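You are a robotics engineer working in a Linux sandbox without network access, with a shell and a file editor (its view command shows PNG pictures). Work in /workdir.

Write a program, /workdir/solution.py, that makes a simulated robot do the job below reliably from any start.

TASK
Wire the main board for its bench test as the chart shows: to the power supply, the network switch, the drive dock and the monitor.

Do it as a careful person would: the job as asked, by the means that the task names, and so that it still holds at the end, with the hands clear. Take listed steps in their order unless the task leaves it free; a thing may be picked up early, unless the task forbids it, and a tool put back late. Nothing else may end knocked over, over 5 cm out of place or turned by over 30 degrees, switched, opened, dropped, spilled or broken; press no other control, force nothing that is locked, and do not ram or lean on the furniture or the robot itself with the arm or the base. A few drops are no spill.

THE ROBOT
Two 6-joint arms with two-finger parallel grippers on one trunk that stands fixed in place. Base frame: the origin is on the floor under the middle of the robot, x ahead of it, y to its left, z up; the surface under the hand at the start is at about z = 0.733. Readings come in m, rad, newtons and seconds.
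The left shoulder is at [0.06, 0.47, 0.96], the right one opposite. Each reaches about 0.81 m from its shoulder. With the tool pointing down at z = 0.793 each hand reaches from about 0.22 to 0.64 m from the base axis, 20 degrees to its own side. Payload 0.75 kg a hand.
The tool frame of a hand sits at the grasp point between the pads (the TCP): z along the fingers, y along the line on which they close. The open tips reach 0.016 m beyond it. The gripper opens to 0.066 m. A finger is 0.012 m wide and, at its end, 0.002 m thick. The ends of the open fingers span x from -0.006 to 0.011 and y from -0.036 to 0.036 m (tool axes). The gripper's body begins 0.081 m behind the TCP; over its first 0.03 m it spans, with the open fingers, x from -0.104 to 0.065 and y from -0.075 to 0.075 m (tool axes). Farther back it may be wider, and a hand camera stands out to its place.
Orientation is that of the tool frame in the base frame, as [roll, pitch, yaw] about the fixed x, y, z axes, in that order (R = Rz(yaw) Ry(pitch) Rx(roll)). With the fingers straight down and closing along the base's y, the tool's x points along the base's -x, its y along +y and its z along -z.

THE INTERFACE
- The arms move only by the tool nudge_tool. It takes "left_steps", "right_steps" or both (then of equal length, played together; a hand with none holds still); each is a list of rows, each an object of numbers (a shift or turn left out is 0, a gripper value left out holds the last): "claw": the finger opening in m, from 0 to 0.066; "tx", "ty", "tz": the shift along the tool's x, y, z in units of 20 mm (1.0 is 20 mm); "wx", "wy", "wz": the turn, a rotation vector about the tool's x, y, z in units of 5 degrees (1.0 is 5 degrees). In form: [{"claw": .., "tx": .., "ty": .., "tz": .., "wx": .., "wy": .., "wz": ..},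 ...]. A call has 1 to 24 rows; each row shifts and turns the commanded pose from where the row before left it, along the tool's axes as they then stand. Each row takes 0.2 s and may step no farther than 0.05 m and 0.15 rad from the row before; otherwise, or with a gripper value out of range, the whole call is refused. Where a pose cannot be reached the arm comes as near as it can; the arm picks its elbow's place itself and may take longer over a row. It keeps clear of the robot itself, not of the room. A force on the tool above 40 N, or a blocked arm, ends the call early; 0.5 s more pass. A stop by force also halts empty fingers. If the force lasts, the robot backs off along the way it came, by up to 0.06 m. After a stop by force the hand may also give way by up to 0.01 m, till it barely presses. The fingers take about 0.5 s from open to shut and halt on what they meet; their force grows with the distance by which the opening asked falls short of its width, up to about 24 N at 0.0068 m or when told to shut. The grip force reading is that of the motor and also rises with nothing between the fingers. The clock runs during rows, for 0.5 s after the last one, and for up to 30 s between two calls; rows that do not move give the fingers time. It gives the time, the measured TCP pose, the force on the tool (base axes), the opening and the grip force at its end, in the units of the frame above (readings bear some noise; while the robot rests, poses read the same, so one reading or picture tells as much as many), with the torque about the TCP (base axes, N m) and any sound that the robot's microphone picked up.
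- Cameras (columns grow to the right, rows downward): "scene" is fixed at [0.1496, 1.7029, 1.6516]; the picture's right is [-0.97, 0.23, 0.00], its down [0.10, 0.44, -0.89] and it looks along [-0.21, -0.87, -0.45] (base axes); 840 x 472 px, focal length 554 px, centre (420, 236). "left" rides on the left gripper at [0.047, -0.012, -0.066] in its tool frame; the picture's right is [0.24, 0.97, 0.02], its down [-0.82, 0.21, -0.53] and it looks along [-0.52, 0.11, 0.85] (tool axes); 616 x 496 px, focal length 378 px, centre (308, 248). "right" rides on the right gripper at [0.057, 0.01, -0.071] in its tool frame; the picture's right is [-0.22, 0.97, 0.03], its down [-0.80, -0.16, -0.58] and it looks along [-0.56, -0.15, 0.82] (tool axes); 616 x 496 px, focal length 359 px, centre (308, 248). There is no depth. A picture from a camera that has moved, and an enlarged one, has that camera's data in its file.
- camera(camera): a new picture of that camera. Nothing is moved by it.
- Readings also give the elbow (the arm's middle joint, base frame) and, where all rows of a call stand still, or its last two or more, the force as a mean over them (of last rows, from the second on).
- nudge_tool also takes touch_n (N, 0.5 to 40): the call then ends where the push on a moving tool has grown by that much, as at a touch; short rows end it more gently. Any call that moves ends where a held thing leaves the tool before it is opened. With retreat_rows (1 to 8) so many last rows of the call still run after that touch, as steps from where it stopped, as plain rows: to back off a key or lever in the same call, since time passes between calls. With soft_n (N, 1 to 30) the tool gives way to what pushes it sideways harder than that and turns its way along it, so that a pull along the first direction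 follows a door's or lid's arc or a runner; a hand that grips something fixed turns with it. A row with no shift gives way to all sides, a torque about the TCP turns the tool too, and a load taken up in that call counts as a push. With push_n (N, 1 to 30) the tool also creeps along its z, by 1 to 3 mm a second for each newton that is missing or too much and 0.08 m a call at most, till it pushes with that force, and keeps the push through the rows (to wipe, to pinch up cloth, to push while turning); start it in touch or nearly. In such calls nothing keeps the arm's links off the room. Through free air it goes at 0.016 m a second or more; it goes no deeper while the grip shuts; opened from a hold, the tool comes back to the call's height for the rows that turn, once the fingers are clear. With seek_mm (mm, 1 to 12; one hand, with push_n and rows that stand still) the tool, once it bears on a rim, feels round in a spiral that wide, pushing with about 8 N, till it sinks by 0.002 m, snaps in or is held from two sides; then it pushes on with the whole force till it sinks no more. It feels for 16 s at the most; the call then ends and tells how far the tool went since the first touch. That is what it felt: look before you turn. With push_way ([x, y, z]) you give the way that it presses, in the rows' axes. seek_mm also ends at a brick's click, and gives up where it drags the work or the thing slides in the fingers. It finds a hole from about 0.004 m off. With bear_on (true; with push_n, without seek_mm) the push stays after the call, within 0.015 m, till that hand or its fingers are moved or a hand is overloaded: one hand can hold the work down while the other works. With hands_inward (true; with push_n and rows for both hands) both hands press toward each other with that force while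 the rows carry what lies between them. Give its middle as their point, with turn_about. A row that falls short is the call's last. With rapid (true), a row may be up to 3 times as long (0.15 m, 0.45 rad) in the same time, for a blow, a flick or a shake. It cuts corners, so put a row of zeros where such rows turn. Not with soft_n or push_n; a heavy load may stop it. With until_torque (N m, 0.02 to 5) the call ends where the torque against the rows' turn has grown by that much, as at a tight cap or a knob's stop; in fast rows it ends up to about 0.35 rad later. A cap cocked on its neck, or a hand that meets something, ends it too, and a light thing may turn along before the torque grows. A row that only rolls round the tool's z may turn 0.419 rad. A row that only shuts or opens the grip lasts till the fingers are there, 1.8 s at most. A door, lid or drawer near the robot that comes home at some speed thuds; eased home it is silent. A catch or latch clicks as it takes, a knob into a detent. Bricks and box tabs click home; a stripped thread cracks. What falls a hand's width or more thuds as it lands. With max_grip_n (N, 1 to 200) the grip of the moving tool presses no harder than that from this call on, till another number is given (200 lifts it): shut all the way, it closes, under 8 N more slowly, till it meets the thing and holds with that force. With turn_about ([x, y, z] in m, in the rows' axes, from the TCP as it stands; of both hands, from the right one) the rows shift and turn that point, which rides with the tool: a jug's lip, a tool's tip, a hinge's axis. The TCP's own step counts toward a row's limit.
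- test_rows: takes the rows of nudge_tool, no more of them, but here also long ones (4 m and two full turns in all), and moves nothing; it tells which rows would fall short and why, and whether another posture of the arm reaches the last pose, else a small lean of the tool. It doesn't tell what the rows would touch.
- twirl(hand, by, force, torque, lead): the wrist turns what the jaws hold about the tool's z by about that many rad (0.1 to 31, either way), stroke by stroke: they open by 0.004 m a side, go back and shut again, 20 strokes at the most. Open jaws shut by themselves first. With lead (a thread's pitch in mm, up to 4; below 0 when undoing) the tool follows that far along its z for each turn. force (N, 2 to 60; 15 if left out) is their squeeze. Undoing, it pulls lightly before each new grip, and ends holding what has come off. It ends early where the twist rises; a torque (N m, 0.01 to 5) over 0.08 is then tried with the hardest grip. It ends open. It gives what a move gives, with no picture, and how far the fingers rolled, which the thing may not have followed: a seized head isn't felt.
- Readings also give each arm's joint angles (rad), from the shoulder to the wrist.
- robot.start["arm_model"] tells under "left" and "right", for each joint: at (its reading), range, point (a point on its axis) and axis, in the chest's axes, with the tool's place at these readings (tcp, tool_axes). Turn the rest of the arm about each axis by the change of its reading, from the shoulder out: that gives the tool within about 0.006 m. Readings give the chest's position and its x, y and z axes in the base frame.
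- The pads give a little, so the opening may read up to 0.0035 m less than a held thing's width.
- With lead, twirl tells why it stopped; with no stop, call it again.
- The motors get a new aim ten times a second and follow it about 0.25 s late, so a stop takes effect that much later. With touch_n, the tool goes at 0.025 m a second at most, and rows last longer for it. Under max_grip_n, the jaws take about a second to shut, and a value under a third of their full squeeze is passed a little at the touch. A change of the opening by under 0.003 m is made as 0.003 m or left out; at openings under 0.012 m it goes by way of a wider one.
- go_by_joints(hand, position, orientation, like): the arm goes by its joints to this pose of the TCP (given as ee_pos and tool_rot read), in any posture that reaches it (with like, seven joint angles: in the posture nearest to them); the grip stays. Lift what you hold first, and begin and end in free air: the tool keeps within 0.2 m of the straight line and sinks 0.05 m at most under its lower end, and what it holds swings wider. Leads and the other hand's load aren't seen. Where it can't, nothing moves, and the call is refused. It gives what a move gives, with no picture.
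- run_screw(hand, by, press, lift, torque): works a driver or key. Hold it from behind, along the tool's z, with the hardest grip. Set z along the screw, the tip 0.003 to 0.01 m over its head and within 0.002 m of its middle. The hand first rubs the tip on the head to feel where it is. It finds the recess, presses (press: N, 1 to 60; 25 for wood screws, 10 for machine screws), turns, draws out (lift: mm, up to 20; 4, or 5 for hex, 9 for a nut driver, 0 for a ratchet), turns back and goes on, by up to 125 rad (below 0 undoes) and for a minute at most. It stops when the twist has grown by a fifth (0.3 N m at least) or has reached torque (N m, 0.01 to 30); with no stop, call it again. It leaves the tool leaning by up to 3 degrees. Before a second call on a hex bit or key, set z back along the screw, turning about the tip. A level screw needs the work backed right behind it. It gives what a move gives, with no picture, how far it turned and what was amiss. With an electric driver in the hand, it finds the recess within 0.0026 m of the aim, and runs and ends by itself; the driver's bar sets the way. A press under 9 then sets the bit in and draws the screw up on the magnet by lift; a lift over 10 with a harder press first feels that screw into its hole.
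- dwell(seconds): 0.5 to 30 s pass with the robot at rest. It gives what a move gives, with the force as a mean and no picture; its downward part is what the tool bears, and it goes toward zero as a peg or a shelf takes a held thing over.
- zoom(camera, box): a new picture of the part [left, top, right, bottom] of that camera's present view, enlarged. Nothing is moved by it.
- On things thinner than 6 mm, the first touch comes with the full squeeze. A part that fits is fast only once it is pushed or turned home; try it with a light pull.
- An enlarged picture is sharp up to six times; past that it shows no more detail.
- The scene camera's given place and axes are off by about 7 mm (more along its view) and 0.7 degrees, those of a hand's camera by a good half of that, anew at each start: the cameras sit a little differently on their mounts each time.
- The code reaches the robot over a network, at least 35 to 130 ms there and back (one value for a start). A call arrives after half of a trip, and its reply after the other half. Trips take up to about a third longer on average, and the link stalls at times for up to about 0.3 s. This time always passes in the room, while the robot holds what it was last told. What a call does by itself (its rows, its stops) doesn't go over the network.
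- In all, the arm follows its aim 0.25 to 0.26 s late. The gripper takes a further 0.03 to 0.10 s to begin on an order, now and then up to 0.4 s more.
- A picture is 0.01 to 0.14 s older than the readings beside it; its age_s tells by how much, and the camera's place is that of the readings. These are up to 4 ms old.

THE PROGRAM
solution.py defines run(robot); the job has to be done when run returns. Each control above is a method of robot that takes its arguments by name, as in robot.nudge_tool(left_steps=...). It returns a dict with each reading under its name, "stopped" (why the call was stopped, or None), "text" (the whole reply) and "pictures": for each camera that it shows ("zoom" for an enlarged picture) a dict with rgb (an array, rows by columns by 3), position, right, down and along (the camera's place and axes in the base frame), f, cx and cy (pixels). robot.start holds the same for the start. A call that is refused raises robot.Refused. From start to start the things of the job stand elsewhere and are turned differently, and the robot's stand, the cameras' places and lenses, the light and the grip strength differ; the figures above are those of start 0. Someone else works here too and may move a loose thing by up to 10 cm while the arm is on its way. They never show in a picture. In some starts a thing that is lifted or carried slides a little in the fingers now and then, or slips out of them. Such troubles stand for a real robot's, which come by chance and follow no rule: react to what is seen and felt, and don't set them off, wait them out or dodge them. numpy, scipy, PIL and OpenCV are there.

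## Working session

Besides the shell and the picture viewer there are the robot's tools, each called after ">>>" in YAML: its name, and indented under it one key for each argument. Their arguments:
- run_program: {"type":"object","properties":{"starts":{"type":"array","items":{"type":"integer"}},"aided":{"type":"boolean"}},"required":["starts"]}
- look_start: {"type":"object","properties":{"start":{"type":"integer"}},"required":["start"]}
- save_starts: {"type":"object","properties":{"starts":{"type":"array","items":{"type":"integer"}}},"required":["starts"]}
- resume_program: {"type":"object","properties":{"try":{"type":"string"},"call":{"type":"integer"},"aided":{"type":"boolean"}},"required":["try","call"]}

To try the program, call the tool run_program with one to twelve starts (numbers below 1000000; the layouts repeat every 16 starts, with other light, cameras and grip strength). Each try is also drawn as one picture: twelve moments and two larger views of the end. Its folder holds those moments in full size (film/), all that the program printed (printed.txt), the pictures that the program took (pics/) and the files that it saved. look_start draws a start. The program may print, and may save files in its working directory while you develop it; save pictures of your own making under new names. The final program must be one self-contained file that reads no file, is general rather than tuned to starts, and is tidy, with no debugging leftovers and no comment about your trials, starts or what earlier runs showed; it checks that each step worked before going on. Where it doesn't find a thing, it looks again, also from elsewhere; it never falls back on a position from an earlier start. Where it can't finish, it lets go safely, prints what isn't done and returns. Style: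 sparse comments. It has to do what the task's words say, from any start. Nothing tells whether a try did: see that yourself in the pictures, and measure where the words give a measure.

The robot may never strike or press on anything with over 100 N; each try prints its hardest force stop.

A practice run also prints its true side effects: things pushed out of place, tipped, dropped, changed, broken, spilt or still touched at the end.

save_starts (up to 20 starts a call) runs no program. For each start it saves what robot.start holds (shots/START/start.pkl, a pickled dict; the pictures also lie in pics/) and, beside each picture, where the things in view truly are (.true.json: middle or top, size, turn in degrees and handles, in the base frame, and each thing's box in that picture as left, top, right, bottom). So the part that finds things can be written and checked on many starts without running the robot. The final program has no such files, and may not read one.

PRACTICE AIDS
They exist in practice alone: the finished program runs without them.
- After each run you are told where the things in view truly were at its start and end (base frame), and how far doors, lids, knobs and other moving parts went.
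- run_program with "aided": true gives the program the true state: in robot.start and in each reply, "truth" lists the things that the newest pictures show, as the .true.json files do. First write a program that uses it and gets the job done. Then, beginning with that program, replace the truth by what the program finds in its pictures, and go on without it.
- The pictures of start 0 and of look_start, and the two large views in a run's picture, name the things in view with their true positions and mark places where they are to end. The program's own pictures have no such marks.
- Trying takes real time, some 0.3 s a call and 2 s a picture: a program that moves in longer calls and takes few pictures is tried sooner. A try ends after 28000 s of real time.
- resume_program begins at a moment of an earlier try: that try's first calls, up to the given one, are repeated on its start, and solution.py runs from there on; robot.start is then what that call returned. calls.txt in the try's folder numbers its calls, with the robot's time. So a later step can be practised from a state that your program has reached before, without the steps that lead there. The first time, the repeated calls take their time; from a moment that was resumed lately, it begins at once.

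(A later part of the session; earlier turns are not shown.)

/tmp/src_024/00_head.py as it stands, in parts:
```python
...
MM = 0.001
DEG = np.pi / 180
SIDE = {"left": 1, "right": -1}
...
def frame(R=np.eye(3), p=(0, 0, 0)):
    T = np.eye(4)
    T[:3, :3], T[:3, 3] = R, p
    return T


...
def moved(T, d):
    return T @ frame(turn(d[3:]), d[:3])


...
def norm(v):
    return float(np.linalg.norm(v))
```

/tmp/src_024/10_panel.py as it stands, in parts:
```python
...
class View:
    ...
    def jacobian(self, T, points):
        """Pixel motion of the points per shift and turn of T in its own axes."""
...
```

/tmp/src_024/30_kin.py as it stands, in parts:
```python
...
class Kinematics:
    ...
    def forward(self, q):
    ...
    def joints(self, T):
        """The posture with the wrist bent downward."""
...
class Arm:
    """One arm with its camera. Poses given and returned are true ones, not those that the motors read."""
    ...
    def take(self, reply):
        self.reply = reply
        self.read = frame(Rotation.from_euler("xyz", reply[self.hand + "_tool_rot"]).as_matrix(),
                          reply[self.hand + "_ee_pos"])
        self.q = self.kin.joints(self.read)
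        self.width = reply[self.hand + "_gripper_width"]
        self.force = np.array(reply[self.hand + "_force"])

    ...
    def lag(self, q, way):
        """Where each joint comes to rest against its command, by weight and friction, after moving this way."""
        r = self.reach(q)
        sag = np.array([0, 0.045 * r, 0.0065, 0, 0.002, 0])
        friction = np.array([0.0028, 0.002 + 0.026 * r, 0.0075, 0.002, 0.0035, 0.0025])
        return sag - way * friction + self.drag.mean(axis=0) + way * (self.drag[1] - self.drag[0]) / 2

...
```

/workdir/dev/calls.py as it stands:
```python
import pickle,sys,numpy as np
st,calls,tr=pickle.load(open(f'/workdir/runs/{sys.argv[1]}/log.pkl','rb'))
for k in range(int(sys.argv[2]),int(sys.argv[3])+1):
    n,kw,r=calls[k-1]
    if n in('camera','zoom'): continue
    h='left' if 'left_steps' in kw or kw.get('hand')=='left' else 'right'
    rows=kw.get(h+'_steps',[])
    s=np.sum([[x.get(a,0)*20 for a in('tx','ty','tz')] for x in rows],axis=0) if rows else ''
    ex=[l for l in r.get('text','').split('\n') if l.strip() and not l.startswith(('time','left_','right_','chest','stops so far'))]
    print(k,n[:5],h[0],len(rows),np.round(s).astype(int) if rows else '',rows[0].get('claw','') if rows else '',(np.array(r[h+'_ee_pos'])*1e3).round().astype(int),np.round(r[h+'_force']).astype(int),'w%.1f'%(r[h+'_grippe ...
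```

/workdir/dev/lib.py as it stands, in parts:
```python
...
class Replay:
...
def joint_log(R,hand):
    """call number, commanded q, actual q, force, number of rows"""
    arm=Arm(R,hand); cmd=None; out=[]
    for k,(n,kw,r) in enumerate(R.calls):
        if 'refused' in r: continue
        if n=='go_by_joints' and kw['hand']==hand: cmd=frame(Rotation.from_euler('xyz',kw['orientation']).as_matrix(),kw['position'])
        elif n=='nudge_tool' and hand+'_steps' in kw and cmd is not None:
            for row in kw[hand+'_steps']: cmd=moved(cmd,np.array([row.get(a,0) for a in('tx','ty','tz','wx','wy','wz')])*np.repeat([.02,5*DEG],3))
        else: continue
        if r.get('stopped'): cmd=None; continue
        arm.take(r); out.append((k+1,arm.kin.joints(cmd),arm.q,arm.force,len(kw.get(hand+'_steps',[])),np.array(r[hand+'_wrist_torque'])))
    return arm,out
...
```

```bash
cd /workdir && python3 dev/calls.py 025_start0 28 75 110 | cut -c1-260
```

```text
28 nudge l 1 [2 2 4]  [270  20 748] [-6 14 36] w1.4 left joints allow a turn about the tool's z of: [1.047, -1.047]
29 nudge l 1 [3 3 4]  [270  19 748] [-3  6  6] w1.4 left joints allow a turn about the tool's z of: [2.269, -1.571] | stopped in row 1 (left hand): the force on t
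30 nudge l 2 [16 20 29]  [270  20 748] [ 1  0 31] w1.1 left joints allow a turn about the tool's z of: [0.873, -0.873]
31 nudge l 4 [-32  17   5]  [270  20 748] [-11  -3  27] w1.1 left joints allow a turn about the tool's z of: [2.443, -1.571]
32 dwell r 0   [ 300 -419  986] [1 0 1] w66.1 
33 nudge l 1 [0 0 0]  [270  20 748] [-10  -3  27] w1.1 left joints allow a turn about the tool's z of: [2.443, -1.571]
34 nudge l 3 [ -5 -17 -82]  [285  40 786] [ 1  0 -4] w0.9 left joints allow a turn about the tool's z of: [4.363, -1.745]
35 go_by l 0   [267  29 786] [-2  4  0] w0.9 
36 nudge l 2 [ 4 -7 43]  [270  20 751] [-3  8  3] w0.9 left joints allow a turn about the tool's z of: [2.269, -1.571]
37 nudge l 1 [3 1 5]  [271  18 748] [-1  4  4] w1.3 left joints allow a turn about the tool's z of: [2.094, -1.571]
38 nudge l 1 [4 4 6]  [271  18 748] [ 0 -1 12] w1.4 left joints allow a turn about the tool's z of: [1.222, -1.571]
39 nudge l 1 [1 1 3]  [271  18 748] [ 0  2 18] w1.8 left joints allow a turn about the tool's z of: [1.222, -1.571]
40 nudge l 1 [1 1 3]  [271  18 748] [-2  5 18] w1.3 left joints allow a turn about the tool's z of: [1.047, -1.222]
41 nudge l 1 [0 0 2]  [271  18 748] [-2  6 20] w1.3 left joints allow a turn about the tool's z of: [1.222, -1.571]
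42 nudge l 1 [1 3 4]  [272  18 748] [-3  7 25] w1.4 left joints allow a turn about the tool's z of: [1.047, -1.571]
43 nudge l 1 [4 4 5]  [271  18 748] [ 0  1 31] w2.2 left joints allow a turn about the tool's z of: [1.047, -1.047]
44 nudge l 1 [1 1 2]  [271  18 748] [-3  8 29] w1.6 left joints allow a turn about the tool's z of: [0.873, -1.047]
45 nudge l 1 [3 7 7]  [271  18 748] [-1  2  4] w1.3 left joints allow a turn about the tool's z of: [2.269, -1.571] | stopped in row 1 (left hand): the force on t
46 nudge l 2 [16 21 29]  [271  19 748] [-1  4 27] w0.7 left joints allow a turn about the tool's z of: [0.873, -1.047]
47 nudge l 5 [-49  26   9]  [272  18 748] [-14  -9  28] w0.7 left joints allow a turn about the tool's z of: [4.363, -1.571]
48 dwell r 0   [ 300 -419  986] [0 0 0] w66.1 
49 nudge l 1 [0 0 0]  [272  18 748] [-14 -10  28] w0.7 left joints allow a turn about the tool's z of: [4.363, -1.571]
50 nudge l 3 [  4 -20 -85]  [293  45 786] [ 1  1 -4] w0.9 left joints allow a turn about the tool's z of: [4.363, -1.745]
51 go_by l 0   [267  27 787] [ 1 -2 -2] w0.9 
52 nudge l 2 [ 3 -7 43]  [270  19 750] [-3  8  3] w0.9 left joints allow a turn about the tool's z of: [2.269, -1.571]
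53 nudge l 1 [5 5 7]  [272  18 748] [ 1 -4  9] w1.3 left joints allow a turn about the tool's z of: [1.571, -1.571]
54 nudge l 1 [ 0 -3  0]  [271  18 748] [-3  9  9] w1.1 left joints allow a turn about the tool's z of: [1.571, -1.571]
55 nudge l 1 [2 7 7]  [272  18 748] [-1  0 17] w1.6 left joints allow a turn about the tool's z of: [1.571, -1.571]
56 nudge l 1 [ 1 -2  0]  [272  18 748] [-4  8 18] w1.3 left joints allow a turn about the tool's z of: [1.222, -1.571]
57 nudge l 1 [1 3 4]  [272  18 748] [-3  8 21] w1.3 left joints allow a turn about the tool's z of: [1.047, -1.571]
58 nudge l 1 [3 5 6]  [272  18 748] [-1  2 26] w1.4 left joints allow a turn about the tool's z of: [1.047, -1.047]
59 nudge l 1 [1 0 2]  [272  18 748] [-3  9 27] w1.3 left joints allow a turn about the tool's z of: [1.047, -1.047]
60 nudge l 1 [4 5 6]  [272  18 748] [ 0  1 33] w1.3 left joints allow a turn about the tool's z of: [0.873, -0.873]
61 nudge l 1 [1 3 4]  [271  18 748] [-1  2  3] w1.3 left joints allow a turn about the tool's z of: [2.269, -1.571] | stopped in row 1 (left hand): the force on t
62 nudge l 2 [16 21 29]  [272  19 748] [ 1  1 29] w0.7 left joints allow a turn about the tool's z of: [0.873, -0.873]
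63 nudge l 5 [-64  35  12]  [271  18 748] [-1  2  1] w1.1 left joints allow a turn about the tool's z of: [2.269, -1.571] | stopped in row 5 (left hand): the arm was bl
64 dwell r 0   [ 300 -419  986] [0 0 2] w66.1 
65 nudge l 2 [-49  56  41]  [272  18 748] [-16 -11  29] w0.0 left joints allow a turn about the tool's z of: [4.363, -1.571]
66 nudge l 3 [ 11 -24 -87]  [271  18 749] [-1  4  0] w0.9 left joints allow a turn about the tool's z of: [2.269, -1.571] | stopped in row 1 (left hand): the arm was bl
67 go_by l 0   [267  25 782] [ 3 -6 -4] w0.9 
68 nudge l 2 [ 6 -1 47]  [269  20 749] [-1  0  2] w0.9 left joints allow a turn about the tool's z of: [2.094, -1.571]
69 nudge l 1 [-2 -6  1]  [269  20 748] [-5 10 11] w2.5 left joints allow a turn about the tool's z of: [2.094, -1.571]
70 nudge l 1 [3 6 6]  [270  19 748] [-4  6 16] w2.9 left joints allow a turn about the tool's z of: [2.094, -1.571]
71 nudge l 1 [0 0 2]  [270  19 748] [-4  8 20] w2.9 left joints allow a turn about the tool's z of: [2.094, -1.571]
72 nudge l 1 [2 2 4]  [270  20 748] [-6 14 24] w2.9 left joints allow a turn about the tool's z of: [2.094, -1.571]
73 nudge l 1 [1 1 3]  [270  19 748] [-9 17 27] w2.9 left joints allow a turn about the tool's z of: [2.094, -1.571]
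74 nudge l 1 [4 8 7]  [270  19 748] [-3  4 33] w2.9 left joints allow a turn about the tool's z of: [1.222, -1.571]
75 nudge l 1 [1 1 3]  [270  19 748] [-3  4 36] w2.9 left joints allow a turn about the tool's z of: [1.047, -1.047]
```

```bash
cd /workdir/dev && cat > t.py <<'EOF'
exec(open('lib.py').read())
np.set_printoptions(precision=1)
R=Replay('/workdir/runs/025_start0'); hand='left'; arm=Arm(R,hand); cmd=None
for k,(n,kw,r) in enumerate(R.calls):
    if n=='go_by_joints' and kw['hand']==hand: cmd=frame(Rotation.from_euler('xyz',kw['orientation']).as_matrix(),kw['position'])
    elif n=='nudge_tool' and hand+'_steps' in kw and cmd is not None:
        for row in kw[hand+'_steps']: cmd=moved(cmd,np.array([row.get(a,0) for a in('tx','ty','tz','wx','wy','wz')])*np.repeat([.02,5*DEG],3))
    else: continue
    arm.take(r)
    if n!='nudge_tool' or len(kw['left_steps'])>1 or r['stopped']: print(k+1,n[:5],(cmd-arm.read)[:3,3]/MM,round(norm((cmd-arm.read)[:3,3])/MM),(arm.kin.joints(cmd)-arm.q)*1e3,arm.force,r['time'],(r['stopped'] or '')[:150])
    if r.get('stopped'): cmd=arm.kin.forward(arm.q-arm.lag(arm.q,0))
EOF
python3 t.py
```

```text
2 go_by [ 0.1 -1.5  2.5] 3 [ 2.9 -6.4  3.5 -7.2 -7.3  6. ] [ 0.4 -1.3  1.9] 3.3 
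3 nudge [ 0.4 -1.7  3.6] 4 [ 2.5 -7.3  0.9 -6.8 -3.4  2. ] [ 0.6 -0.5  3. ] 4.7 
4 go_by [ 0.4 -1.7  3.6] 4 [ 2.5 -7.3  0.9 -6.8 -3.4  2. ] [ 0.9 -2.   2.1] 5.5 
5 nudge [ 0.4 -1.6  2.6] 3 [  0.7  -8.2   6.5  -3.  -12.1   1.2] [-0.9 -0.6  2.3] 6.6 
13 nudge [ -4.2  16.7 -26. ] 31 [-7.9 42.3 21.6 10.4 -7.5 -3.2] [ 0.8 -1.2 -0.9] 13.4 stopped in row 1 (left hand): the force on the tool passed its limit at 44 N (the readings are from after the stop); the commanded pose is now the mea
14 nudge [ -7.4  12.2 -19.3] 24 [ 2.  30.3 17.6 11.1  1.4  5.4] [ 2.4 -5.6 22.7] 14.4 
15 nudge [  9.1  20.9 -19.2] 30 [-31.6  30.1  19.1  -4.3   4.1   5.9] [-2.6 -8.5 25.8] 15.8 
18 nudge [  2.5 -11.7  25.1] 28 [  3.6 -44.5 -13.3   2.7   1.7  -0.2] [ 0.2  1.1 -4.5] 18.9 
19 go_by [ 1.5 -7.4 14.2] 16 [  3.1 -25.8  -5.6  -2.2  -4.8   6. ] [ 0.5 -1.2 -1.9] 19.7 
20 nudge [ 1.6 -6.2  5.9] 9 [ 3.2 -6.9 -9.  -7.4 -6.1  4.9] [-1.1  2.9  3.5] 20.8 
29 nudge [ -4.5  12.6 -27.7] 31 [ -2.1  51.8  10.1   2.2 -12.1   6.3] [-2.7  6.4  5.7] 28.4 stopped in row 1 (left hand): the force on the tool passed its limit at 40 N (the readings are from after the stop); the commanded pose is now the mea
30 nudge [ -7.8  11.9 -19.4] 24 [ 0.7 32.8 12.1 19.7  7.8 -3.5] [ 0.8 -0.1 30.6] 29.3 
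31 nudge [ 24.9  29.6 -19.2] 43 [-67.3  32.1  16.   -9.4  10.3  -4.9] [-10.7  -3.   27. ] 30.7 
34 nudge [  2.3 -11.4  24. ] 27 [  3.2 -41.5 -14.8   5.6   3.3  -4.8] [ 0.8  0.1 -4.1] 33.8 
35 go_by [ 3.2 -9.1 13.5] 17 [ -0.3 -22.  -10.5   1.4 -10.9  -0.7] [-1.6  3.7 -0.4] 34.6 
36 nudge [ 4.2 -7.4  6.3] 11 [ -1.4  -5.8 -12.8  -6.1 -11.4   1.5] [-2.6  8.1  2.7] 35.6 
45 nudge [ -8.5  18.2 -30.3] 36 [-1.6 49.1 25.9 13.1 -8.5 -0.2] [-1.   2.2  3.5] 43.1 stopped in row 1 (left hand): the force on the tool passed its limit at 47 N (the readings are from after the stop); the commanded pose is now the mea
46 nudge [ -7.6  12.3 -19.5] 24 [ 2.6 30.3 18.6  9.5  0.4  8.1] [-1.4  3.7 27.1] 44.1 
47 nudge [ 40.7  40.  -19.3] 60 [-100.2   29.6   23.6  -29.3    6.    -1.7] [-13.5  -9.2  27.8] 45.7 
50 nudge [  2.8 -12.   24.4] 27 [  4.9 -41.2 -16.4   0.5   3.4   2.1] [ 0.8  0.9 -3.6] 48.8 
51 go_by [ 3.3 -7.  12.9] 15 [ -0.5 -21.8  -8.1  -2.7  -5.6   5. ] [ 1.  -2.  -1.6] 49.6 
52 nudge [ 4.  -6.4  6.5] 10 [ -1.5  -7.4 -10.2  -6.7  -9.5   3.2] [-3.4  8.1  3.4] 50.6 
61 nudge [ -8.8  18.5 -30.6] 37 [-2.4 49.2 26.7 16.9 -8.6 -0.5] [-0.8  2.   2.8] 58.0 stopped in row 1 (left hand): the force on the tool passed its limit at 47 N (the readings are from after the stop); the commanded pose is now the mea
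62 nudge [ -7.9  12.2 -19.5] 24 [ 1.4 30.1 18.4 15.7  0.3  0.8] [ 0.8  0.8 28.9] 59.0 
63 nudge [ 57.2  49.7 -19.1] 78 [-136.5   31.3   20.6  -40.2    9.1   -8.8] [-0.9  2.1  0.7] 60.6 stopped in row 5 (left hand): the arm was blocked (hand on something outside); the commanded pose is now the measured one
65 nudge [ 56.3  50.1 -19.3] 78 [-136.1   29.3   25.3  -37.7    5.4   -7.6] [-16.  -10.9  28.6] 62.6 
66 nudge [32.9 19.2 62.2] 73 [ -73.  -122.6  -11.3   17.   142.4  -50.6] [-1.4  4.5 -0.3] 63.4 stopped in row 1 (left hand): the arm was blocked (hand on something outside); the commanded pose is now the measured one
67 go_by [ 3.2 -5.  18.3] 19 [ -3.8 -35.9  -3.1   5.3   5.9  -6.6] [ 2.6 -6.3 -3.5] 64.3 
68 nudge [ 3.2 -1.5  3.8] 5 [-4.7 -8.4  2.  -2.3 -8.7  3.8] [-1.1 -0.2  2.2] 65.3 
77 nudge [ -6.7  12.8 -19.7] 24 [-0.  29.9 20.6 10.6 -2.8  2.9] [-1.2  0.8 29.1] 72.7 
78 nudge [-40.7  -1.9 -19.9] 45 [67.6 30.2 18.  40.5 -4.8  3.4] [ 4.4 -2.6 28.1] 73.5 
80 nudge [-85.8   6.2 -49.2] 99 [139.4  82.   36.7  93.   -4.3   0.1] [ 3.3 -3.3 28.2] 75.3 
81 nudge [-100.8    0.4    1.7] 101 [164.5 -16.1  17.8 133.7 138.4 -37.4] [ 3.3 -4.  28.1] 76.1 
82 go_by [ 4.3 -7.5 19.9] 22 [ -1.4 -35.4  -9.5  -3.1   4.9  -0.9] [ 0.7 -1.9 -3.4] 77.0 
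83 nudge [ 4.9 -6.4  6.3] 10 [ -3.   -6.2 -11.6  -7.  -10.    2.3] [-3.9  7.2  2.6] 78.0 
93 nudge [ -6.7  13.3 -20.1] 25 [-0.7 30.2 21.  12.2 -2.  -0. ] [-0.2 -1.7 27.8] 86.1 
94 nudge [ -2.    3.1 -12. ] 13 [  0.2  22.    4.9   1.4 -15.8   4.3] [-2.9  6.3 27. ] 87.5 
97 nudge [ 2.8 -9.1 21.1] 23 [  1.3 -37.1 -10.2   0.4  -0.   -1.7] [ 0.1  0.3 -4.4] 90.5 
98 go_by [ 0.4 -3.1  6.9] 8 [  1.6 -12.4  -3.   -0.2   0.7  -1.2] [ 1.6 -4.7  0.8] 91.3 
99 nudge [ 0.2 -3.3  2.7] 4 [ 2.7 -3.5 -3.4 -3.1 -4.8  3.6] [ 1.  -1.4  2.5] 92.5 
108 nudge [ -5.1  14.2 -28.1] 32 [ -5.9  49.5  15.   14.9 -12.9   0.8] [-1.   0.6  3.2] 100.0 stopped in row 1 (left hand): the force on the tool passed its limit at 43 N (the readings are from after the stop); the commanded pose is now the mea
109 nudge [ -8.1  12.1 -19.3] 24 [ 4.7 30.7 17.8  6.4  2.1 10.3] [ 1.4 -2.3 32. ] 101.0 
110 nudge [ 0.7 -5.6 -5.1] 8 [  2.3  15.4  -8.9  -4.5 -26.1   9.5] [-7.1 16.7 27.6] 102.4 
113 nudge [  4.2 -10.1  25.3] 28 [ -0.7 -41.  -18.3   1.9   9.1  -3.6] [-0.1  0.9 -4.5] 105.5 
```

```bash
cd /workdir/dev && python3 calls.py 025_start0 78 81 400 | cut -c1-450; cat > t.py <<'EOF'
exec(open('lib.py').read())
np.set_printoptions(precision=0)
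for d in ('022_start4','022_start8','018_start2','018_start3','018_start5','018_start7'):
  R=Replay('/workdir/runs/'+d)
  for h in SIDE:
    arm,L=joint_log(R,h); seg=[]
    for k,qc,q,F,n,M in L:
        off=norm((arm.kin.forward(qc)-arm.kin.forward(q))[:3,3])/MM
        if off>40: seg.append((k,off))
        elif seg:
            print(d,h,seg[0][0],seg[-1][0],len(seg),'max %.0f'%max(s[1] for s in seg)); seg=[]
EOF
python3 t.py
```

```text
78 nudge l 4 [ 34 -14  -6]  [270  20 748] [ 4 -3 28] w2.9 left hand out of reach, approached as far as the arm can: row 1 (row 1: the arm would meet the robot's body; short by 0.028 m and 0.035 rad) | left joints allow a turn about the tool's z of: [0.0, -0.698]
79 dwell r 0   [ 300 -419  986] [ 1 -1  1] w66.1 
80 nudge l 2 [49  5 24]  [270  20 748] [ 3 -3 28] w2.9 left hand out of reach, approached as far as the arm can: row 1 (row 1: the arm would meet the robot's body; short by 0.028 m and 0.052 rad) | left joints allow a turn about the tool's z of: [0.0, -0.698]
81 nudge l 3 [ 14   2 -54]  [270  20 748] [ 3 -4 28] w2.9 left hand out of reach, approached as far as the arm can: row 1 (row 1: the arm would meet the robot's body; short by 0.043 m and 0.087 rad) | left joints allow a turn about the tool's z of: [0.0, -0.698]
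022_start4 left 98 98 1 max 43
022_start4 left 104 104 1 max 47
022_start4 left 163 220 8 max 54
022_start4 left 507 525 7 max 59
022_start4 left 1206 1252 3 max 51
022_start4 right 221 221 1 max 41
022_start4 right 311 327 9 max 68
022_start4 right 452 524 11 max 60
022_start8 left 136 151 6 max 57
022_start8 left 276 278 3 max 53
022_start8 left 283 283 1 max 50
022_start8 left 299 299 1 max 50
022_start8 left 304 304 1 max 50
022_start8 left 318 318 1 max 53
022_start8 left 325 325 1 max 49
022_start8 left 669 670 2 max 52
022_start8 left 675 675 1 max 52
022_start8 left 689 689 1 max 51
022_start8 left 696 696 1 max 51
022_start8 left 896 898 3 max 53
022_start8 left 903 903 1 max 52
022_start8 left 913 913 1 max 46
022_start8 left 920 920 1 max 52
022_start8 left 930 932 3 max 52
022_start8 left 937 937 1 max 53
022_start8 left 1025 1025 1 max 53
022_start8 left 1117 1117 1 max 53
022_start8 left 1119 1119 1 max 52
022_start8 left 1124 1124 1 max 53
022_start8 left 1314 1314 1 max 54
022_start8 left 1319 1319 1 max 54
022_start8 left 1340 1340 1 max 53
022_start8 right 76 126 11 max 60
022_start8 right 1628 1629 2 max 45
022_start8 right 1681 1681 1 max 53
022_start8 right 1729 1729 1 max 45
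018_start2 left 124 126 2 max 43
018_start2 left 132 144 7 max 69
018_start2 left 215 215 1 max 43
018_start2 left 223 231 5 max 57
018_start2 left 864 870 4 max 47
018_start2 left 962 962 1 max 45
018_start2 right 100 101 2 max 47
018_start2 right 191 192 2 max 44
018_start2 right 452 458 4 max 47
018_start2 right 826 827 2 max 44
018_start2 right 985 985 1 max 46
018_start2 right 989 1003 8 max 56
018_start2 right 1305 1311 4 max 50
018_start3 left 116 116 1 max 41
018_start3 left 122 122 1 max 40
018_start3 left 126 128 2 max 44
018_start3 left 977 981 5 max 117
018_start3 left 1555 1558 4 max 52
018_start3 left 1613 1616 4 max 55
018_start3 right 71 71 1 max 42
018_start3 right 294 314 11 max 63
018_start3 right 477 478 2 max 46
018_start3 right 1162 1164 2 max 43
018_start3 right 1301 1307 4 max 49
018_start5 left 122 136 8 max 47
018_start5 left 312 320 5 max 53
018_start5 left 1014 1014 1 max 43
018_start5 left 1073 1074 2 max 43
018_start5 left 1210 1210 1 max 41
018_start5 left 1346 1346 1 max 42
018_start5 right 266 267 2 max 47
018_start7 left 81 82 2 max 45
018_start7 left 1649 1655 4 max 51
018_start7 left 2445 2447 3 max 52
018_start7 left 2550 2552 3 max 47
018_start7 left 3081 3081 1 max 42
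018_start7 left 3083 3083 1 max 49
018_start7 left 3224 3232 5 max 48
018_start7 left 3887 3889 3 max 53
018_start7 left 3997 3999 3 max 49
018_start7 right 127 147 11 max 64
018_start7 right 248 252 3 max 46
018_start7 right 1395 1409 8 max 64
018_start7 right 1471 1473 2 max 44
018_start7 right 1541 1543 3 max 50
018_start7 right 1757 1757 1 max 45
018_start7 right 2480 2480 1 max 45
018_start7 right 2484 2496 7 max 72
018_start7 right 2593 2593 1 max 42
018_start7 right 2599 2601 2 max 44
018_start7 right 3110 3110 1 max 44
018_start7 right 3114 3128 8 max 66
018_start7 right 3920 3938 10 max 67
018_start7 right 4026 4026 1 max 43
018_start7 right 4030 4042 7 max 71
```

```bash
cd /workdir/dev && cat > t.py <<'EOF'
exec(open('lib.py').read())
np.set_printoptions(precision=0)
for d,h,a,b in (('022_start8','left',130,175),('018_start7','right',3916,3950),('018_start2','left',122,156)):
    R=Replay('/workdir/runs/'+d)
    arm,L=joint_log(R,h); print(d)
    for k,qc,q,F,n,M in L:
        if a<=k<=b:
            T=arm.kin.forward(q); J=arm.kin.jacobian(q); Jb=np.vstack([T[:3,:3]@J[:3],T[:3,:3]@J[3:]]); tau=-Jb.T@np.r_[F,M]
            r=R.calls[k-1][2]; extra=[l for l in r['text'].split('\n') if l.strip() and not l.startswith(('time', 'left_', 'right_', 'chest', 'stops so far')) and 'joints allow' not in l]
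            print(k,n,'%.0f'%(norm((arm.kin.forward(qc)-T)[:3,3])/MM),(qc-q)*1e3,F,'K0 %.0f'%(tau[0]/(qc-q)[0]),' '.join(extra)[:80])
EOF
python3 t.py
```

```text
022_start8
130 1 33 [-34.  -8. -48.  -1.  -9. -25.] [-13.   9.   5.] K0 -12 
133 1 38 [-40. -10. -45. -15. -17. -15.] [-14.   9.   5.] K0 -5 
136 1 41 [-43. -10. -52. -21. -13.  -9.] [-14.   8.   3.] K0 3 
139 5 44 [-48. -17. -44. -19. -18.  -3.] [-14.   9.  -1.] K0 -5 
142 1 45 [-50. -16. -48. -22. -12.  -3.] [-14.   8.  -1.] K0 16 
145 1 49 [-54.  -9. -60. -26.  -4.  -4.] [-17.   9.  -2.] K0 20 
148 1 53 [-60. -12. -57. -31.  -8.   6.] [-17.   7.  -1.] K0 34 heard: snap
151 1 57 [-67. -16. -49. -37. -24.   2.] [-21.  11.  -1.] K0 19 
153 2 19 [ -0. -24. -10.   1.  -2.  -6.] [12. -3.  2.] K0 -5544 
156 1 26 [ -8. -34. -11.   5.  -1.  -7.] [16. -9. -2.] K0 -109 
158 1 26 [ -1. -37.  -8.  -7.  -2.  10.] [15. -8. -3.] K0 -1039 
160 1 26 [ -3. -37.  -6.  -4.  -6.   7.] [16. -9. -1.] K0 -283 
162 1 26 [ -1. -29. -20.  -5.   6.  10.] [16. -7. -2.] K0 -1338 
164 1 25 [ -2. -30. -17.  -7.   4.   6.] [13. -7. -2.] K0 -290 
166 1 25 [  0. -32. -13.  -7.  -5.   7.] [14. -7. -2.] K0 6291 
168 1 25 [  0. -31. -13.  -9.  -4.  10.] [14. -7. -2.] K0 4921 
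170 1 24 [  0. -31. -14.  -7.   1.   7.] [12. -6. -4.] K0 4721 
172 1 23 [ -1. -31. -12.  -3.  -3.   7.] [14. -7. -3.] K0 -2324 
174 1 23 [ -0. -28. -18.  -5.   4.   8.] [13. -6. -1.] K0 -251808 
018_start7
3916 1 21 [-26. -25.  13. -11. -20.   4.] [-4.  0.  2.] K0 75 
3918 1 25 [-29. -15.  -9. -10. -24.  -8.] [-22. -18.   6.] K0 29 
3920 1 45 [-36. -60.  16. -29. -34.   1.] [ 1.  8. -3.] K0 95 
3922 1 50 [-45. -63.  11. -24. -32.  -7.] [ 2. 12. -6.] K0 102 
3924 1 48 [-51. -42. -12. -18. -19.  -3.] [-16.  -7.  -2.] K0 60 
3926 1 57 [-57. -54. -11. -23. -22.   4.] [-11.  -2.  -4.] K0 63 
3928 1 62 [-63. -57.  -9. -28. -32.   4.] [-9.  2. -4.] K0 78 
3930 1 57 [-70. -35. -15. -30. -22.  -8.] [-17.  -5.   0.] K0 63 
3932 1 64 [-75. -48.  -9. -37. -36.   6.] [-19.  -5.  -5.] K0 69 
3934 1 58 [-73. -27. -21. -31. -42.  -2.] [-31. -16.   3.] K0 68 
3936 1 67 [-84. -47.  -2. -38. -29.  -8.] [-8.  9.  1.] K0 89 
3938 1 65 [-85. -21. -37. -29. -19.  -8.] [-32. -18.   0.] K0 57 
3940 11 24 [ -1. -45.  11.   1. -10.  -4.] [10. 11. -4.] K0 606 
3943 3 23 [ -8. -39.   1.   5.  -6. -15.] [ 8.  9. -4.] K0 81 
3944 5 11 [ -6. -10.  -6.  -5.  -8.   3.] [-6. -7.  3.] K0 -131 
3945 2 10 [ -5. -13.   0.  -6. -10.   5.] [-6. -6.  3.] K0 -97 
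3946 1 4 [ -1. -13.  14.   1.  -7.  -5.] [-0. -2.  2.] K0 -855 
3947 2 5 [ -1. -14.  13.   1.  -9.  -3.] [2. 2. 2.] K0 44 
3948 8 21 [ -4. -48.  21.   3. -13. -10.] [ 7.  8. -4.] K0 214 
3949 7 8 [ -4. -21.  14.   7. -12.  -6.] [-8. -8. -1.] K0 -61 
3950 2 8 [ -4. -21.  15.   4. -14.  -6.] [-1. -0. -0.] K0 53 
018_start2
122 1 30 [-28. -24. -21.  -7.  -6.  -8.] [-8.  5. -2.] K0 40 
124 1 41 [-33. -50.  -6. -14.  -9.   2.] [  4. -12.  -5.] K0 97 
126 1 43 [-39. -47. -10. -12. -10.   2.] [  4. -12.  -5.] K0 89 
128 1 35 [-43.  -6. -40. -11.   0.  -9.] [-17.  11.   0.] K0 57 
130 1 38 [-50. -10. -28. -18.  -7.   1.] [-18.  11.  -1.] K0 60 
132 1 42 [-58. -13. -18. -21. -17.   0.] [-21.  11.   3.] K0 71 
134 1 46 [-65. -21.  -9. -21. -14.  -6.] [-8. -5.  3.] K0 87 
136 1 48 [-66. -14. -28. -20. -19. -14.] [-23.  13.   1.] K0 61 
138 1 54 [-71. -34. -12. -21. -14.  -8.] [-6. -6.  2.] K0 71 
140 1 53 [-72. -11. -43. -16. -10. -22.] [-25.  14.  -0.] K0 60 
142 1 56 [-74. -20. -32. -23. -27. -21.] [-20.   7.   1.] K0 67 
144 1 69 [-80. -50. -26. -28. -16. -17.] [ -4. -10.  -6.] K0 71 
146 10 26 [  3. -38.  -8.  -4.   2.   2.] [ 7. -9. -4.] K0 -160 
149 2 31 [  1. -37. -24.   5.  10.  -6.] [ 1. -2. -4.] K0 -60 
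150 4 9 [ -1.  -5. -11.  -7.  -3.   6.] [-2.  1.  2.] K0 95 
151 2 11 [  5.  -3. -18.  -1.  -4.   1.] [-5.  6.  3.] K0 58 
152 1 6 [ 3. -4. -7. 10.  3. -5.] [ 2. -0.  7.] K0 234 
153 2 8 [ 7. -4. -8.  3. -7.  8.] [-4.  6.  9.] K0 55 
154 8 24 [  3. -40.  -4.   7.   8. -10.] [ 7. -9. -5.] K0 -172 
155 9 10 [ -2.  -4. -22.   3.   7.  -2.] [-4.  5.  1.] K0 36 
156 2 9 [ -2.  -5. -19.   3.   8.   0.] [-0.  0.  2.] K0 -8 
```

```bash
cd /workdir/dev && cat > t.py <<'EOF'
exec(open('lib.py').read())
np.set_printoptions(precision=0)
for d,a,b in (('022_start8',66,132),):
  R=Replay('/workdir/runs/'+d); out=[]
  for h in SIDE:
    arm,L=joint_log(R,h)
    for k,qc,q,F,n,M in L:
        if a<=k<=b:
            T=arm.kin.forward(q); J=arm.kin.jacobian(q); Jb=np.vstack([T[:3,:3]@J[:3],T[:3,:3]@J[3:]]); tau=-Jb.T@np.r_[F,M]
            r=R.calls[k-1][2]; extra=[l for l in r['text'].split('\n') if l.strip() and not l.startswith(('time', 'left_', 'right_', 'chest', 'stops so far')) and 'joints allow' not in l]
            out.append((k,h[0],n,'%.0f'%(norm((arm.kin.forward(qc)-T)[:3,3])/MM),(qc-q)*1e3,F,'t0 %.0f'%(tau[0]/70e-3),' '.join(extra)[:80]))
  for o in sorted(out,key=lambda o:o[0]): print(*o)
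EOF
python3 t.py
```

```text
66 r 1 8 [  2.  -2. -11.  11.  -2.  -7.] [-4. -3.  5.] t0 -6 
67 r 1 5 [ 2.  2.  6. -8. -3.  6.] [1. 0. 8.] t0 8 
68 r 1 10 [  2.   7.   7. -11.  -1.   4.] [-1. -0. 11.] t0 -7 
69 r 1 14 [  2.  12.   7. -21.   3.   8.] [-2. -1. 13.] t0 -4 
70 r 1 18 [  2.  16.   9. -30.   0.  24.] [ 1.  2. 11.] t0 -8 
71 r 1 20 [  3.  21.   6. -20.  -5.   4.] [-3. -3. 16.] t0 -2 
72 r 1 26 [  2.  26.  12. -19.  -3.   6.] [ 0.  0. 16.] t0 -5 
73 r 1 29 [  2.  29.  14. -18.  -1.   1.] [-2. -2. 18.] t0 -0 
74 r 1 35 [  2.  35.  18. -16.   0.  -5.] [-1. -0. 19.] t0 -4 
75 r 1 39 [  2.  38.  20. -22.  -3.   6.] [ 3.  2. 19.] t0 12 
76 r 1 43 [  2.  42.  22. -30.  -2.  12.] [ 4.  3. 21.] t0 4 
77 r 1 46 [  2.  47.  19. -32.   1.  10.] [ 1.  0. 22.] t0 6 
78 r 1 47 [  2.  51.  16. -32.  -3.  12.] [-7. -5. 26.] t0 -9 
79 l 4 10 [ -3.  -8.  -8.  -8. -12.   5.] [-6.  6.  2.] t0 6 
81 l 2 10 [ -5.  -8. -14.   6.   1.  -8.] [-7.  6.  2.] t0 6 
83 l 2 10 [ -4. -10. -11.   2.  -0.  -5.] [-6.  6.  1.] t0 6 
85 l 1 10 [ -3.  -9. -12.   0.  -0.  -3.] [-7.  6.  2.] t0 9 
87 l 1 13 [ -5. -12. -11.  -4.  -7.  -7.] [-7.  4.  4.] t0 -6 
89 l 1 14 [ -9. -11. -15.  -7.   1.  -1.] [-8.  4.  1.] t0 -10 
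91 l 1 13 [-11.  -9. -18.   3.   0. -10.] [-11.   8.   4.] t0 1 
93 l 1 16 [-13. -14. -11.  -5. -12.  -9.] [-5.  2.  4.] t0 -9 
95 l 1 17 [-16.  -9. -17.  -6.  -8.  -9.] [-13.   8.   4.] t0 -7 
97 l 1 20 [-20. -11. -16. -14. -19. -10.] [-11.   5.   4.] t0 -18 
99 l 5 24 [-24. -10. -27. -12.  -4.  -9.] [-11.   4.   2.] t0 -27 
101 l 1 24 [-28.  -8. -30.  -9.  -1.  -9.] [-15.   7.   1.] t0 -24 
103 l 5 28 [-33. -16. -20. -14. -12. -10.] [-13.   5.   2.] t0 -29 
105 r 1 53 [  3.  56.  21. -29.  -3.   1.] [-2. -2. 25.] t0 0 
106 l 5 30 [-33. -18. -18. -21. -19.  -3.] [-17.   9.  -0.] t0 -24 
108 r 1 57 [ -2.  56.  28. -43.  -1.  12.] [ 3.  2. 28.] t0 8 
109 l 1 32 [-40. -12. -30. -13. -12. -21.] [-17.   8.   1.] t0 -27 
111 r 1 52 [  3.  58.  16. -28.   1.  -1.] [-3. -3. 28.] t0 -1 
112 l 5 32 [-38. -18. -25. -17. -11.  -2.] [-11.   2.   1.] t0 -40 
114 r 1 58 [ -1.  55.  33. -38.  -3.   5.] [ 3.  3. 26.] t0 2 
115 l 1 33 [-39. -13. -29. -20. -15.  -8.] [-18.   8.   1.] t0 -28 
117 r 1 59 [  1.  58.  30. -43.   1.  20.] [ 6.  4. 25.] t0 14 
118 l 1 34 [-40. -12. -35. -17. -10. -12.] [-17.   8.   1.] t0 -24 
120 r 1 52 [  2.  58.  16. -32.  -1.   6.] [-6. -4. 27.] t0 -9 
121 l 1 35 [-40. -12. -35. -17. -11.  -6.] [-19.   9.  -0.] t0 -24 
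123 r 1 58 [  4.  58.  29. -33.  -1.   9.] [ 1.  1. 26.] t0 -1 
124 l 1 36 [-41. -12. -41. -12.  -5. -12.] [-18.   8.  -0.] t0 -30 
126 r 1 60 [  3.  60.  27. -41.   2.  12.] [ 4.  2. 28.] t0 12 
127 l 1 35 [-39. -19. -29. -14. -15.  -8.] [-12.   4.  -3.] t0 -29 
129 r 1 2 [  1.   8. -14.  -4.   1.   0.] [-5. -4.  2.] t0 -6 
130 l 1 33 [-34.  -8. -48.  -1.  -9. -25.] [-13.   9.   5.] t0 6 
132 r 1 13 [  1. -11. -15. -30.   3.  28.] [ 5.  3. -6.] t0 18 
```

```bash
cd /workdir/dev && python3 calls.py 022_start8 120 136 500 | cut -c1-420; grep -n "^12[0-9] \|^13[0-3] " ../runs/022_start8/notes.txt | cut -c1-200
```

```text
120 nudge r 1 [-7 -1  0]  [565  39 805] [-6 -4 27] w0.0 right joints allow a turn about the tool's z of: [4.712, -1.396]
121 nudge l 1 [-4  1  1]  [538 145 793] [-19   9   0] w14.0 left joints allow a turn about the tool's z of: [4.014, -1.92]
123 nudge r 1 [5 3 1]  [565  39 805] [ 1  1 26] w0.0 right joints allow a turn about the tool's z of: [4.712, -1.396]
124 nudge l 1 [-5  0  1]  [543 146 793] [-18   8   0] w14.0 left joints allow a turn about the tool's z of: [4.014, -1.92]
126 nudge r 1 [2 2 0]  [564  40 805] [ 4  2 28] w0.0 right joints allow a turn about the tool's z of: [4.712, -1.396]
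127 nudge l 1 [-4  0  1]  [548 147 793] [-12   4  -3] w14.0 left joints allow a turn about the tool's z of: [4.014, -2.094]
129 nudge r 1 [-8 -3 -1]  [550  30 756] [-5 -4  2] w0.0 right joints allow a turn about the tool's z of: [4.712, -1.396]
130 nudge l 1 [-5 -1  2]  [554 151 793] [-13   9   5] w14.0 left joints allow a turn about the tool's z of: [3.84, -2.094]
132 nudge r 1 [-25  -3  -9]  [554  32 769] [ 5  3 -6] w0.0 right joints allow a turn about the tool's z of: [4.712, -1.396]
133 nudge l 1 [-5  2  1]  [555 150 793] [-14   9   5] w14.0 left joints allow a turn about the tool's z of: [3.84, -2.094]
135 nudge r 1 [2 6 2]  [552  34 769] [ 7  6 -7] w0.0 right joints allow a turn about the tool's z of: [4.712, -1.396]
136 nudge l 1 [-4  1 -1]  [555 150 793] [-14   8   3] w14.0 left joints allow a turn about the tool's z of: [3.84, -2.094]
46:120   brace 5.39 [-2.99  4.58  3.62] [-5.7 -4.3 26.6]
47:122   f 18 [-18  11   0] 0.49 14 [-3.  -0.3  0.8 -0.1  1.4] dev [13.4 -1.5 -5.5] slip -1.89 side 0.00
48:123   brace 6.18 [-3.28  5.09  3.72] [ 0.7  0.8 26. ]
49:125   f 19 [-17   9   0] 0.43 14 [-2.7 -0.4  0.8 -0.5  1.6] dev [16.6 -1.7 -7. ] slip -2.24 side 0.00
50:126   brace 6.63 [-4.78  5.78  3.5 ] [ 3.5  2.1 27.6]
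51:128   f 18 [-12   5  -3] 0.41 15 [-2.  -0.3  0.9 -0.5  1.9] dev [21.5 -2.3 -9. ] slip -0.35 side 0.00
52:129   brace 6.02 [-18.43  -4.44 -44.92] [-4.9 -3.8  2.2]
53:131   f 18 [-13  10   5] 0.41 14 [-1.9 -0.   1.3 -0.6  2.2] dev [ 26.5   0.2 -10.5] slip -0.30 side 0.00
54:132   brace 5.81 [-14.8   -1.85 -31.93] [ 5.3  2.7 -6.4]
```

```bash
cd /workdir/dev && cat > t.py <<'EOF'
exec(open('lib.py').read())
np.set_printoptions(precision=0)
for d in ('021_start4','022_start4','022_start8','023_start4','018_start2','018_start3','018_start5','018_start7'):
  R=Replay('/workdir/runs/'+d)
  for h in SIDE:
    try: arm,L=joint_log(R,h)
    except Exception as e: continue
    for (k,qc,q,F,n,M),nx in zip(L,L[1:]):
        off=norm((arm.kin.forward(qc)-arm.kin.forward(q))[:3,3])/MM
        idle=[j for j in range(k,nx[0]-1) if R.calls[j][0]=='nudge_tool' and 'refused' not in R.calls[j][2]]
        if off>40 and idle:
            print(d,h,k,'%.0f'%off,F,len(idle),[np.array(R.calls[j][2][h+'_force']) for j in (idle[0],idle[-1])])
EOF
python3 t.py | sed 's/array//g' | head -70
```

```text
022_start4 left 164 47 [-4.  2. 26.] 20 [([-3.,  3., 26.]), ([-2.,  0., 23.])]
022_start4 left 205 51 [ 0. -2. 24.] 1 [([ 1., -1., 26.]), ([ 1., -1., 26.])]
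022_start4 left 208 51 [-4.  4. 29.] 1 [([-4.,  2., 28.]), ([-4.,  2., 28.])]
022_start4 left 211 54 [ 2.  0. 28.] 1 [([-2.,  2., 26.]), ([-2.,  2., 26.])]
022_start4 left 214 53 [-2.  2. 29.] 1 [([-2.,  0., 28.]), ([-2.,  0., 28.])]
022_start4 left 217 54 [ 3. -0. 27.] 1 [([ 2., -2., 27.]), ([ 2., -2., 27.])]
022_start4 left 220 50 [ 1.  0. 27.] 2 [([ 4., -2., 25.]), ([ 5., -2., 26.])]
022_start4 left 507 43 [-14.   4.   1.] 1 [([-16.,   6.,   2.]), ([-16.,   6.,   2.])]
022_start4 left 510 48 [-15.   5.   1.] 1 [([-14.,   5.,  -1.]), ([-14.,   5.,  -1.])]
022_start4 left 513 50 [-20.   8.   5.] 1 [([-20.,  10.,   3.]), ([-20.,  10.,   3.])]
022_start4 left 516 53 [-20.  11.   4.] 1 [([-21.,  11.,   5.]), ([-21.,  11.,   5.])]
022_start4 left 519 56 [-15.   4.   0.] 1 [([-16.,   4.,  -2.]), ([-16.,   4.,  -2.])]
022_start4 left 522 59 [-16.   4.  -0.] 1 [([-15.,   5.,  -0.]), ([-15.,   5.,  -0.])]
022_start4 left 1207 46 [ 1. -2. 23.] 22 [([-3.,  2., 23.]), ([ 0.,  0., 24.])]
022_start4 left 1252 51 [-5.  5. 26.] 2 [([-5.,  6., 25.]), ([-5.,  5., 24.])]
022_start4 right 453 47 [-0. -1. 27.] 23 [([-1.,  0., 27.]), ([-1., -1., 28.])]
022_start4 right 500 49 [-3. -4. 27.] 1 [([-2., -3., 26.]), ([-2., -3., 26.])]
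022_start4 right 503 49 [-3. -2. 28.] 1 [([-2., -3., 26.]), ([-2., -3., 26.])]
022_start4 right 506 51 [ 9.  2. 32.] 1 [([ 6.,  2., 33.]), ([ 6.,  2., 33.])]
022_start4 right 509 53 [ 1. -1. 33.] 1 [([ 2., -2., 31.]), ([ 2., -2., 31.])]
022_start4 right 512 56 [ 6.  1. 34.] 1 [([ 6.,  1., 31.]), ([ 6.,  1., 31.])]
022_start4 right 515 58 [ 3. -0. 33.] 1 [([ 4., -2., 30.]), ([ 4., -2., 30.])]
022_start4 right 518 60 [ 8.  2. 30.] 1 [([ 6.,  0., 32.]), ([ 6.,  0., 32.])]
022_start4 right 521 59 [ 6.  0. 31.] 1 [([ 5., -1., 32.]), ([ 5., -1., 32.])]
022_start4 right 524 59 [ 5. -0. 31.] 2 [([ 6.,  1., 32.]), ([ 6.,  1., 36.])]
022_start8 left 136 41 [-14.   8.   3.] 1 [([-15.,   8.,   2.]), ([-15.,   8.,   2.])]
022_start8 left 139 44 [-14.   9.  -1.] 1 [([-14.,   9.,  -1.]), ([-14.,   9.,  -1.])]
022_start8 left 142 45 [-14.   8.  -1.] 1 [([-14.,   8.,  -2.]), ([-14.,   8.,  -2.])]
022_start8 left 145 49 [-17.   9.  -2.] 1 [([-16.,   9.,  -0.]), ([-16.,   9.,  -0.])]
022_start8 left 148 53 [-17.   7.  -1.] 1 [([-17.,   8.,  -1.]), ([-17.,   8.,  -1.])]
022_start8 right 78 47 [-7. -5. 26.] 13 [([-6., -5., 26.]), ([-5., -4., 25.])]
022_start8 right 105 53 [-2. -2. 25.] 1 [([-1., -1., 26.]), ([-1., -1., 26.])]
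022_start8 right 108 57 [ 3.  2. 28.] 1 [([ 2.,  1., 27.]), ([ 2.,  1., 27.])]
022_start8 right 111 52 [-3. -3. 28.] 1 [([-3., -2., 24.]), ([-3., -2., 24.])]
022_start8 right 114 58 [ 3.  3. 26.] 1 [([ 3.,  3., 25.]), ([ 3.,  3., 25.])]
022_start8 right 117 59 [ 6.  4. 25.] 1 [([ 4.,  2., 27.]), ([ 4.,  2., 27.])]
022_start8 right 120 52 [-6. -4. 27.] 1 [([-6., -5., 27.]), ([-6., -5., 27.])]
022_start8 right 123 58 [ 1.  1. 26.] 1 [([ 2.,  2., 25.]), ([ 2.,  2., 25.])]
022_start8 right 126 60 [ 4.  2. 28.] 1 [([ 3.,  2., 27.]), ([ 3.,  2., 27.])]
022_start8 right 1681 53 [-5. -9. 28.] 1 [([-6., -6., 28.]), ([-6., -6., 28.])]
022_start8 right 1729 45 [-1.  0. 23.] 8 [([ 0., -0., 21.]), ([ 1.,  0., 25.])]
018_start2 left 962 45 [ 2. -3. 28.] 24 [([ 2., -2., 27.]), ([ 1., -1., 30.])]
018_start2 right 101 47 [ 2.  0. 27.] 23 [([ 5., -0., 27.]), ([ 0., -0., 28.])]
018_start2 right 192 44 [ 2.  2. 24.] 23 [([ 2.,  0., 24.]), ([-2., -2., 28.])]
018_start2 right 827 44 [-1. -1. 24.] 25 [([-1., -1., 24.]), ([-3., -3., 26.])]
018_start2 right 1311 50 [-31. -12.   3.] 5 [([-2., -2.,  5.]), ([5., 0., 0.])]
018_start3 right 71 42 [ 4.  0. 30.] 32 [([ 3.,  1., 31.]), ([-1., -2., 30.])]
018_start3 right 314 63 [-29. -19.   3.] 7 [([-1., -2.,  3.]), ([6., 1., 0.])]
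018_start3 right 478 46 [-2. -1. 25.] 19 [([ 4.,  3., 24.]), ([ 4.,  3., 22.])]
018_start3 right 1164 43 [-18.  -6.   8.] 9 [([10.,  6.,  3.]), ([6., 1., 1.])]
018_start5 left 136 43 [-27.  20.   5.] 7 [([ 0., -0.,  5.]), ([ 6., -1.,  2.])]
018_start5 left 1014 43 [-3.  2. 26.] 1 [([-2.,  2., 26.]), ([-2.,  2., 26.])]
018_start5 left 1074 43 [-1. -0. 24.] 1 [([-1., -0., 24.]), ([-1., -0., 24.])]
018_start5 left 1210 41 [ 2. -1. 22.] 1 [([ 1., -2., 23.]), ([ 1., -2., 23.])]
018_start5 left 1346 42 [-1.  1. 31.] 1 [([-4.,  3., 30.]), ([-4.,  3., 30.])]
018_start5 right 267 47 [-2. -2. 28.] 30 [([-4., -5., 26.]), ([-3., -4., 27.])]
018_start7 left 82 45 [-5.  3. 26.] 36 [([-5.,  2., 26.]), ([-1.,  2., 28.])]
018_start7 left 2447 52 [ 5. -3. 23.] 26 [([ 4., -3., 24.]), ([ 2.,  1., 29.])]
018_start7 left 2552 47 [-1.  0. 24.] 26 [([-1.,  2., 24.]), ([-2.,  3., 28.])]
018_start7 left 3083 49 [ 2.  0. 26.] 24 [([ 1.,  1., 24.]), ([-3.,  3., 30.])]
018_start7 left 3889 53 [-9.  7. 31.] 26 [([-8.,  7., 31.]), ([-10.,   8.,  32.])]
018_start7 left 3999 49 [-2.  1. 24.] 23 [([ 2., -1., 25.]), ([-1.,  2., 29.])]
018_start7 right 252 46 [-25. -10.  -1.] 12 [([2., 2., 6.]), ([6., 2., 0.])]
018_start7 right 1543 50 [-5. -2. 28.] 20 [([-2., -0., 28.]), ([-0., -1., 31.])]
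018_start7 right 1757 45 [ 1.  1. 24.] 28 [([ 1.,  1., 24.]), ([-1.,  0., 27.])]
```

```bash
cd /workdir/dev && cat > t.py <<'EOF'
exec(open('lib.py').read())
np.set_printoptions(precision=0)
rows=[]
for d in ('021_start4','022_start4','022_start8','023_start4','018_start2','018_start3','018_start5','018_start7','018_start8','018_start4'):
  R=Replay('/workdir/runs/'+d)
  for h in SIDE:
    arm,L=joint_log(R,h)
    if not L: continue
    res={}
    for t in R.trace:
        if t[0]=='move' and t[1]==h and t[7]:
            q0,q,way,cmd,qa=t[2:7]
            res[t[9]]=(qa-cmd-arm.lag(q,way),qa)
    breaks=[k+1 for k,(n,kw,r) in enumerate(R.calls) if (n=='go_by_joints' and kw['hand']==h) or r.get('stopped') or 'out of reach' in r.get('text','')]
    ks=sorted(res)
    for a,b in zip(ks,ks[1:]):
        ep=[(norm((arm.kin.forward(qc)-arm.kin.forward(q))[:3,3])/MM,(qc-q)*1e3,k,F) for k,qc,q,F,n,M in L if a<k<b]
        if not ep or any(a<=x<=b for x in breaks): continue
        m=max(ep,key=lambda e:e[0])
        if m[0]<33: continue
        lo=max([x for x in breaks if x<a],default=0); hi=min([x for x in breaks if x>b],default=1e9)
        A=np.median([res[k][0] for k in ks if lo<k<=a][-4:],0); B=np.median([res[k][0] for k in ks if b<=k<hi][:3],0)
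        rows.append((m[0],d,h[0],m[2],m[1][:5],'loss',((B-A)*1e3)[:5],sum(e[0]>40 for e in ep)))
for r in sorted(rows,key=lambda r:r[0])[::1]: print('%.0f'%r[0],*r[1:])
EOF
python3 t.py | sed 's/_start/_/; s/\. / /g' | awk 'NR%2==0 || $1>48'
```

```text
Traceback (most recent call last):
  File "/workdir/dev/t.py", line 7, in <module>
    arm,L=joint_log(R,h)
          ~~~~~~~~~^^^^^
  File "<string>", line 62, in joint_log
  File "/workdir/src/30_kin.py", line 101, in __init__
    self.lens = View(robot.start["pictures"][hand])
                     ~~~~~~~~~~~~~~~~~~~~~~~^^^^^^
KeyError: 'left'
```

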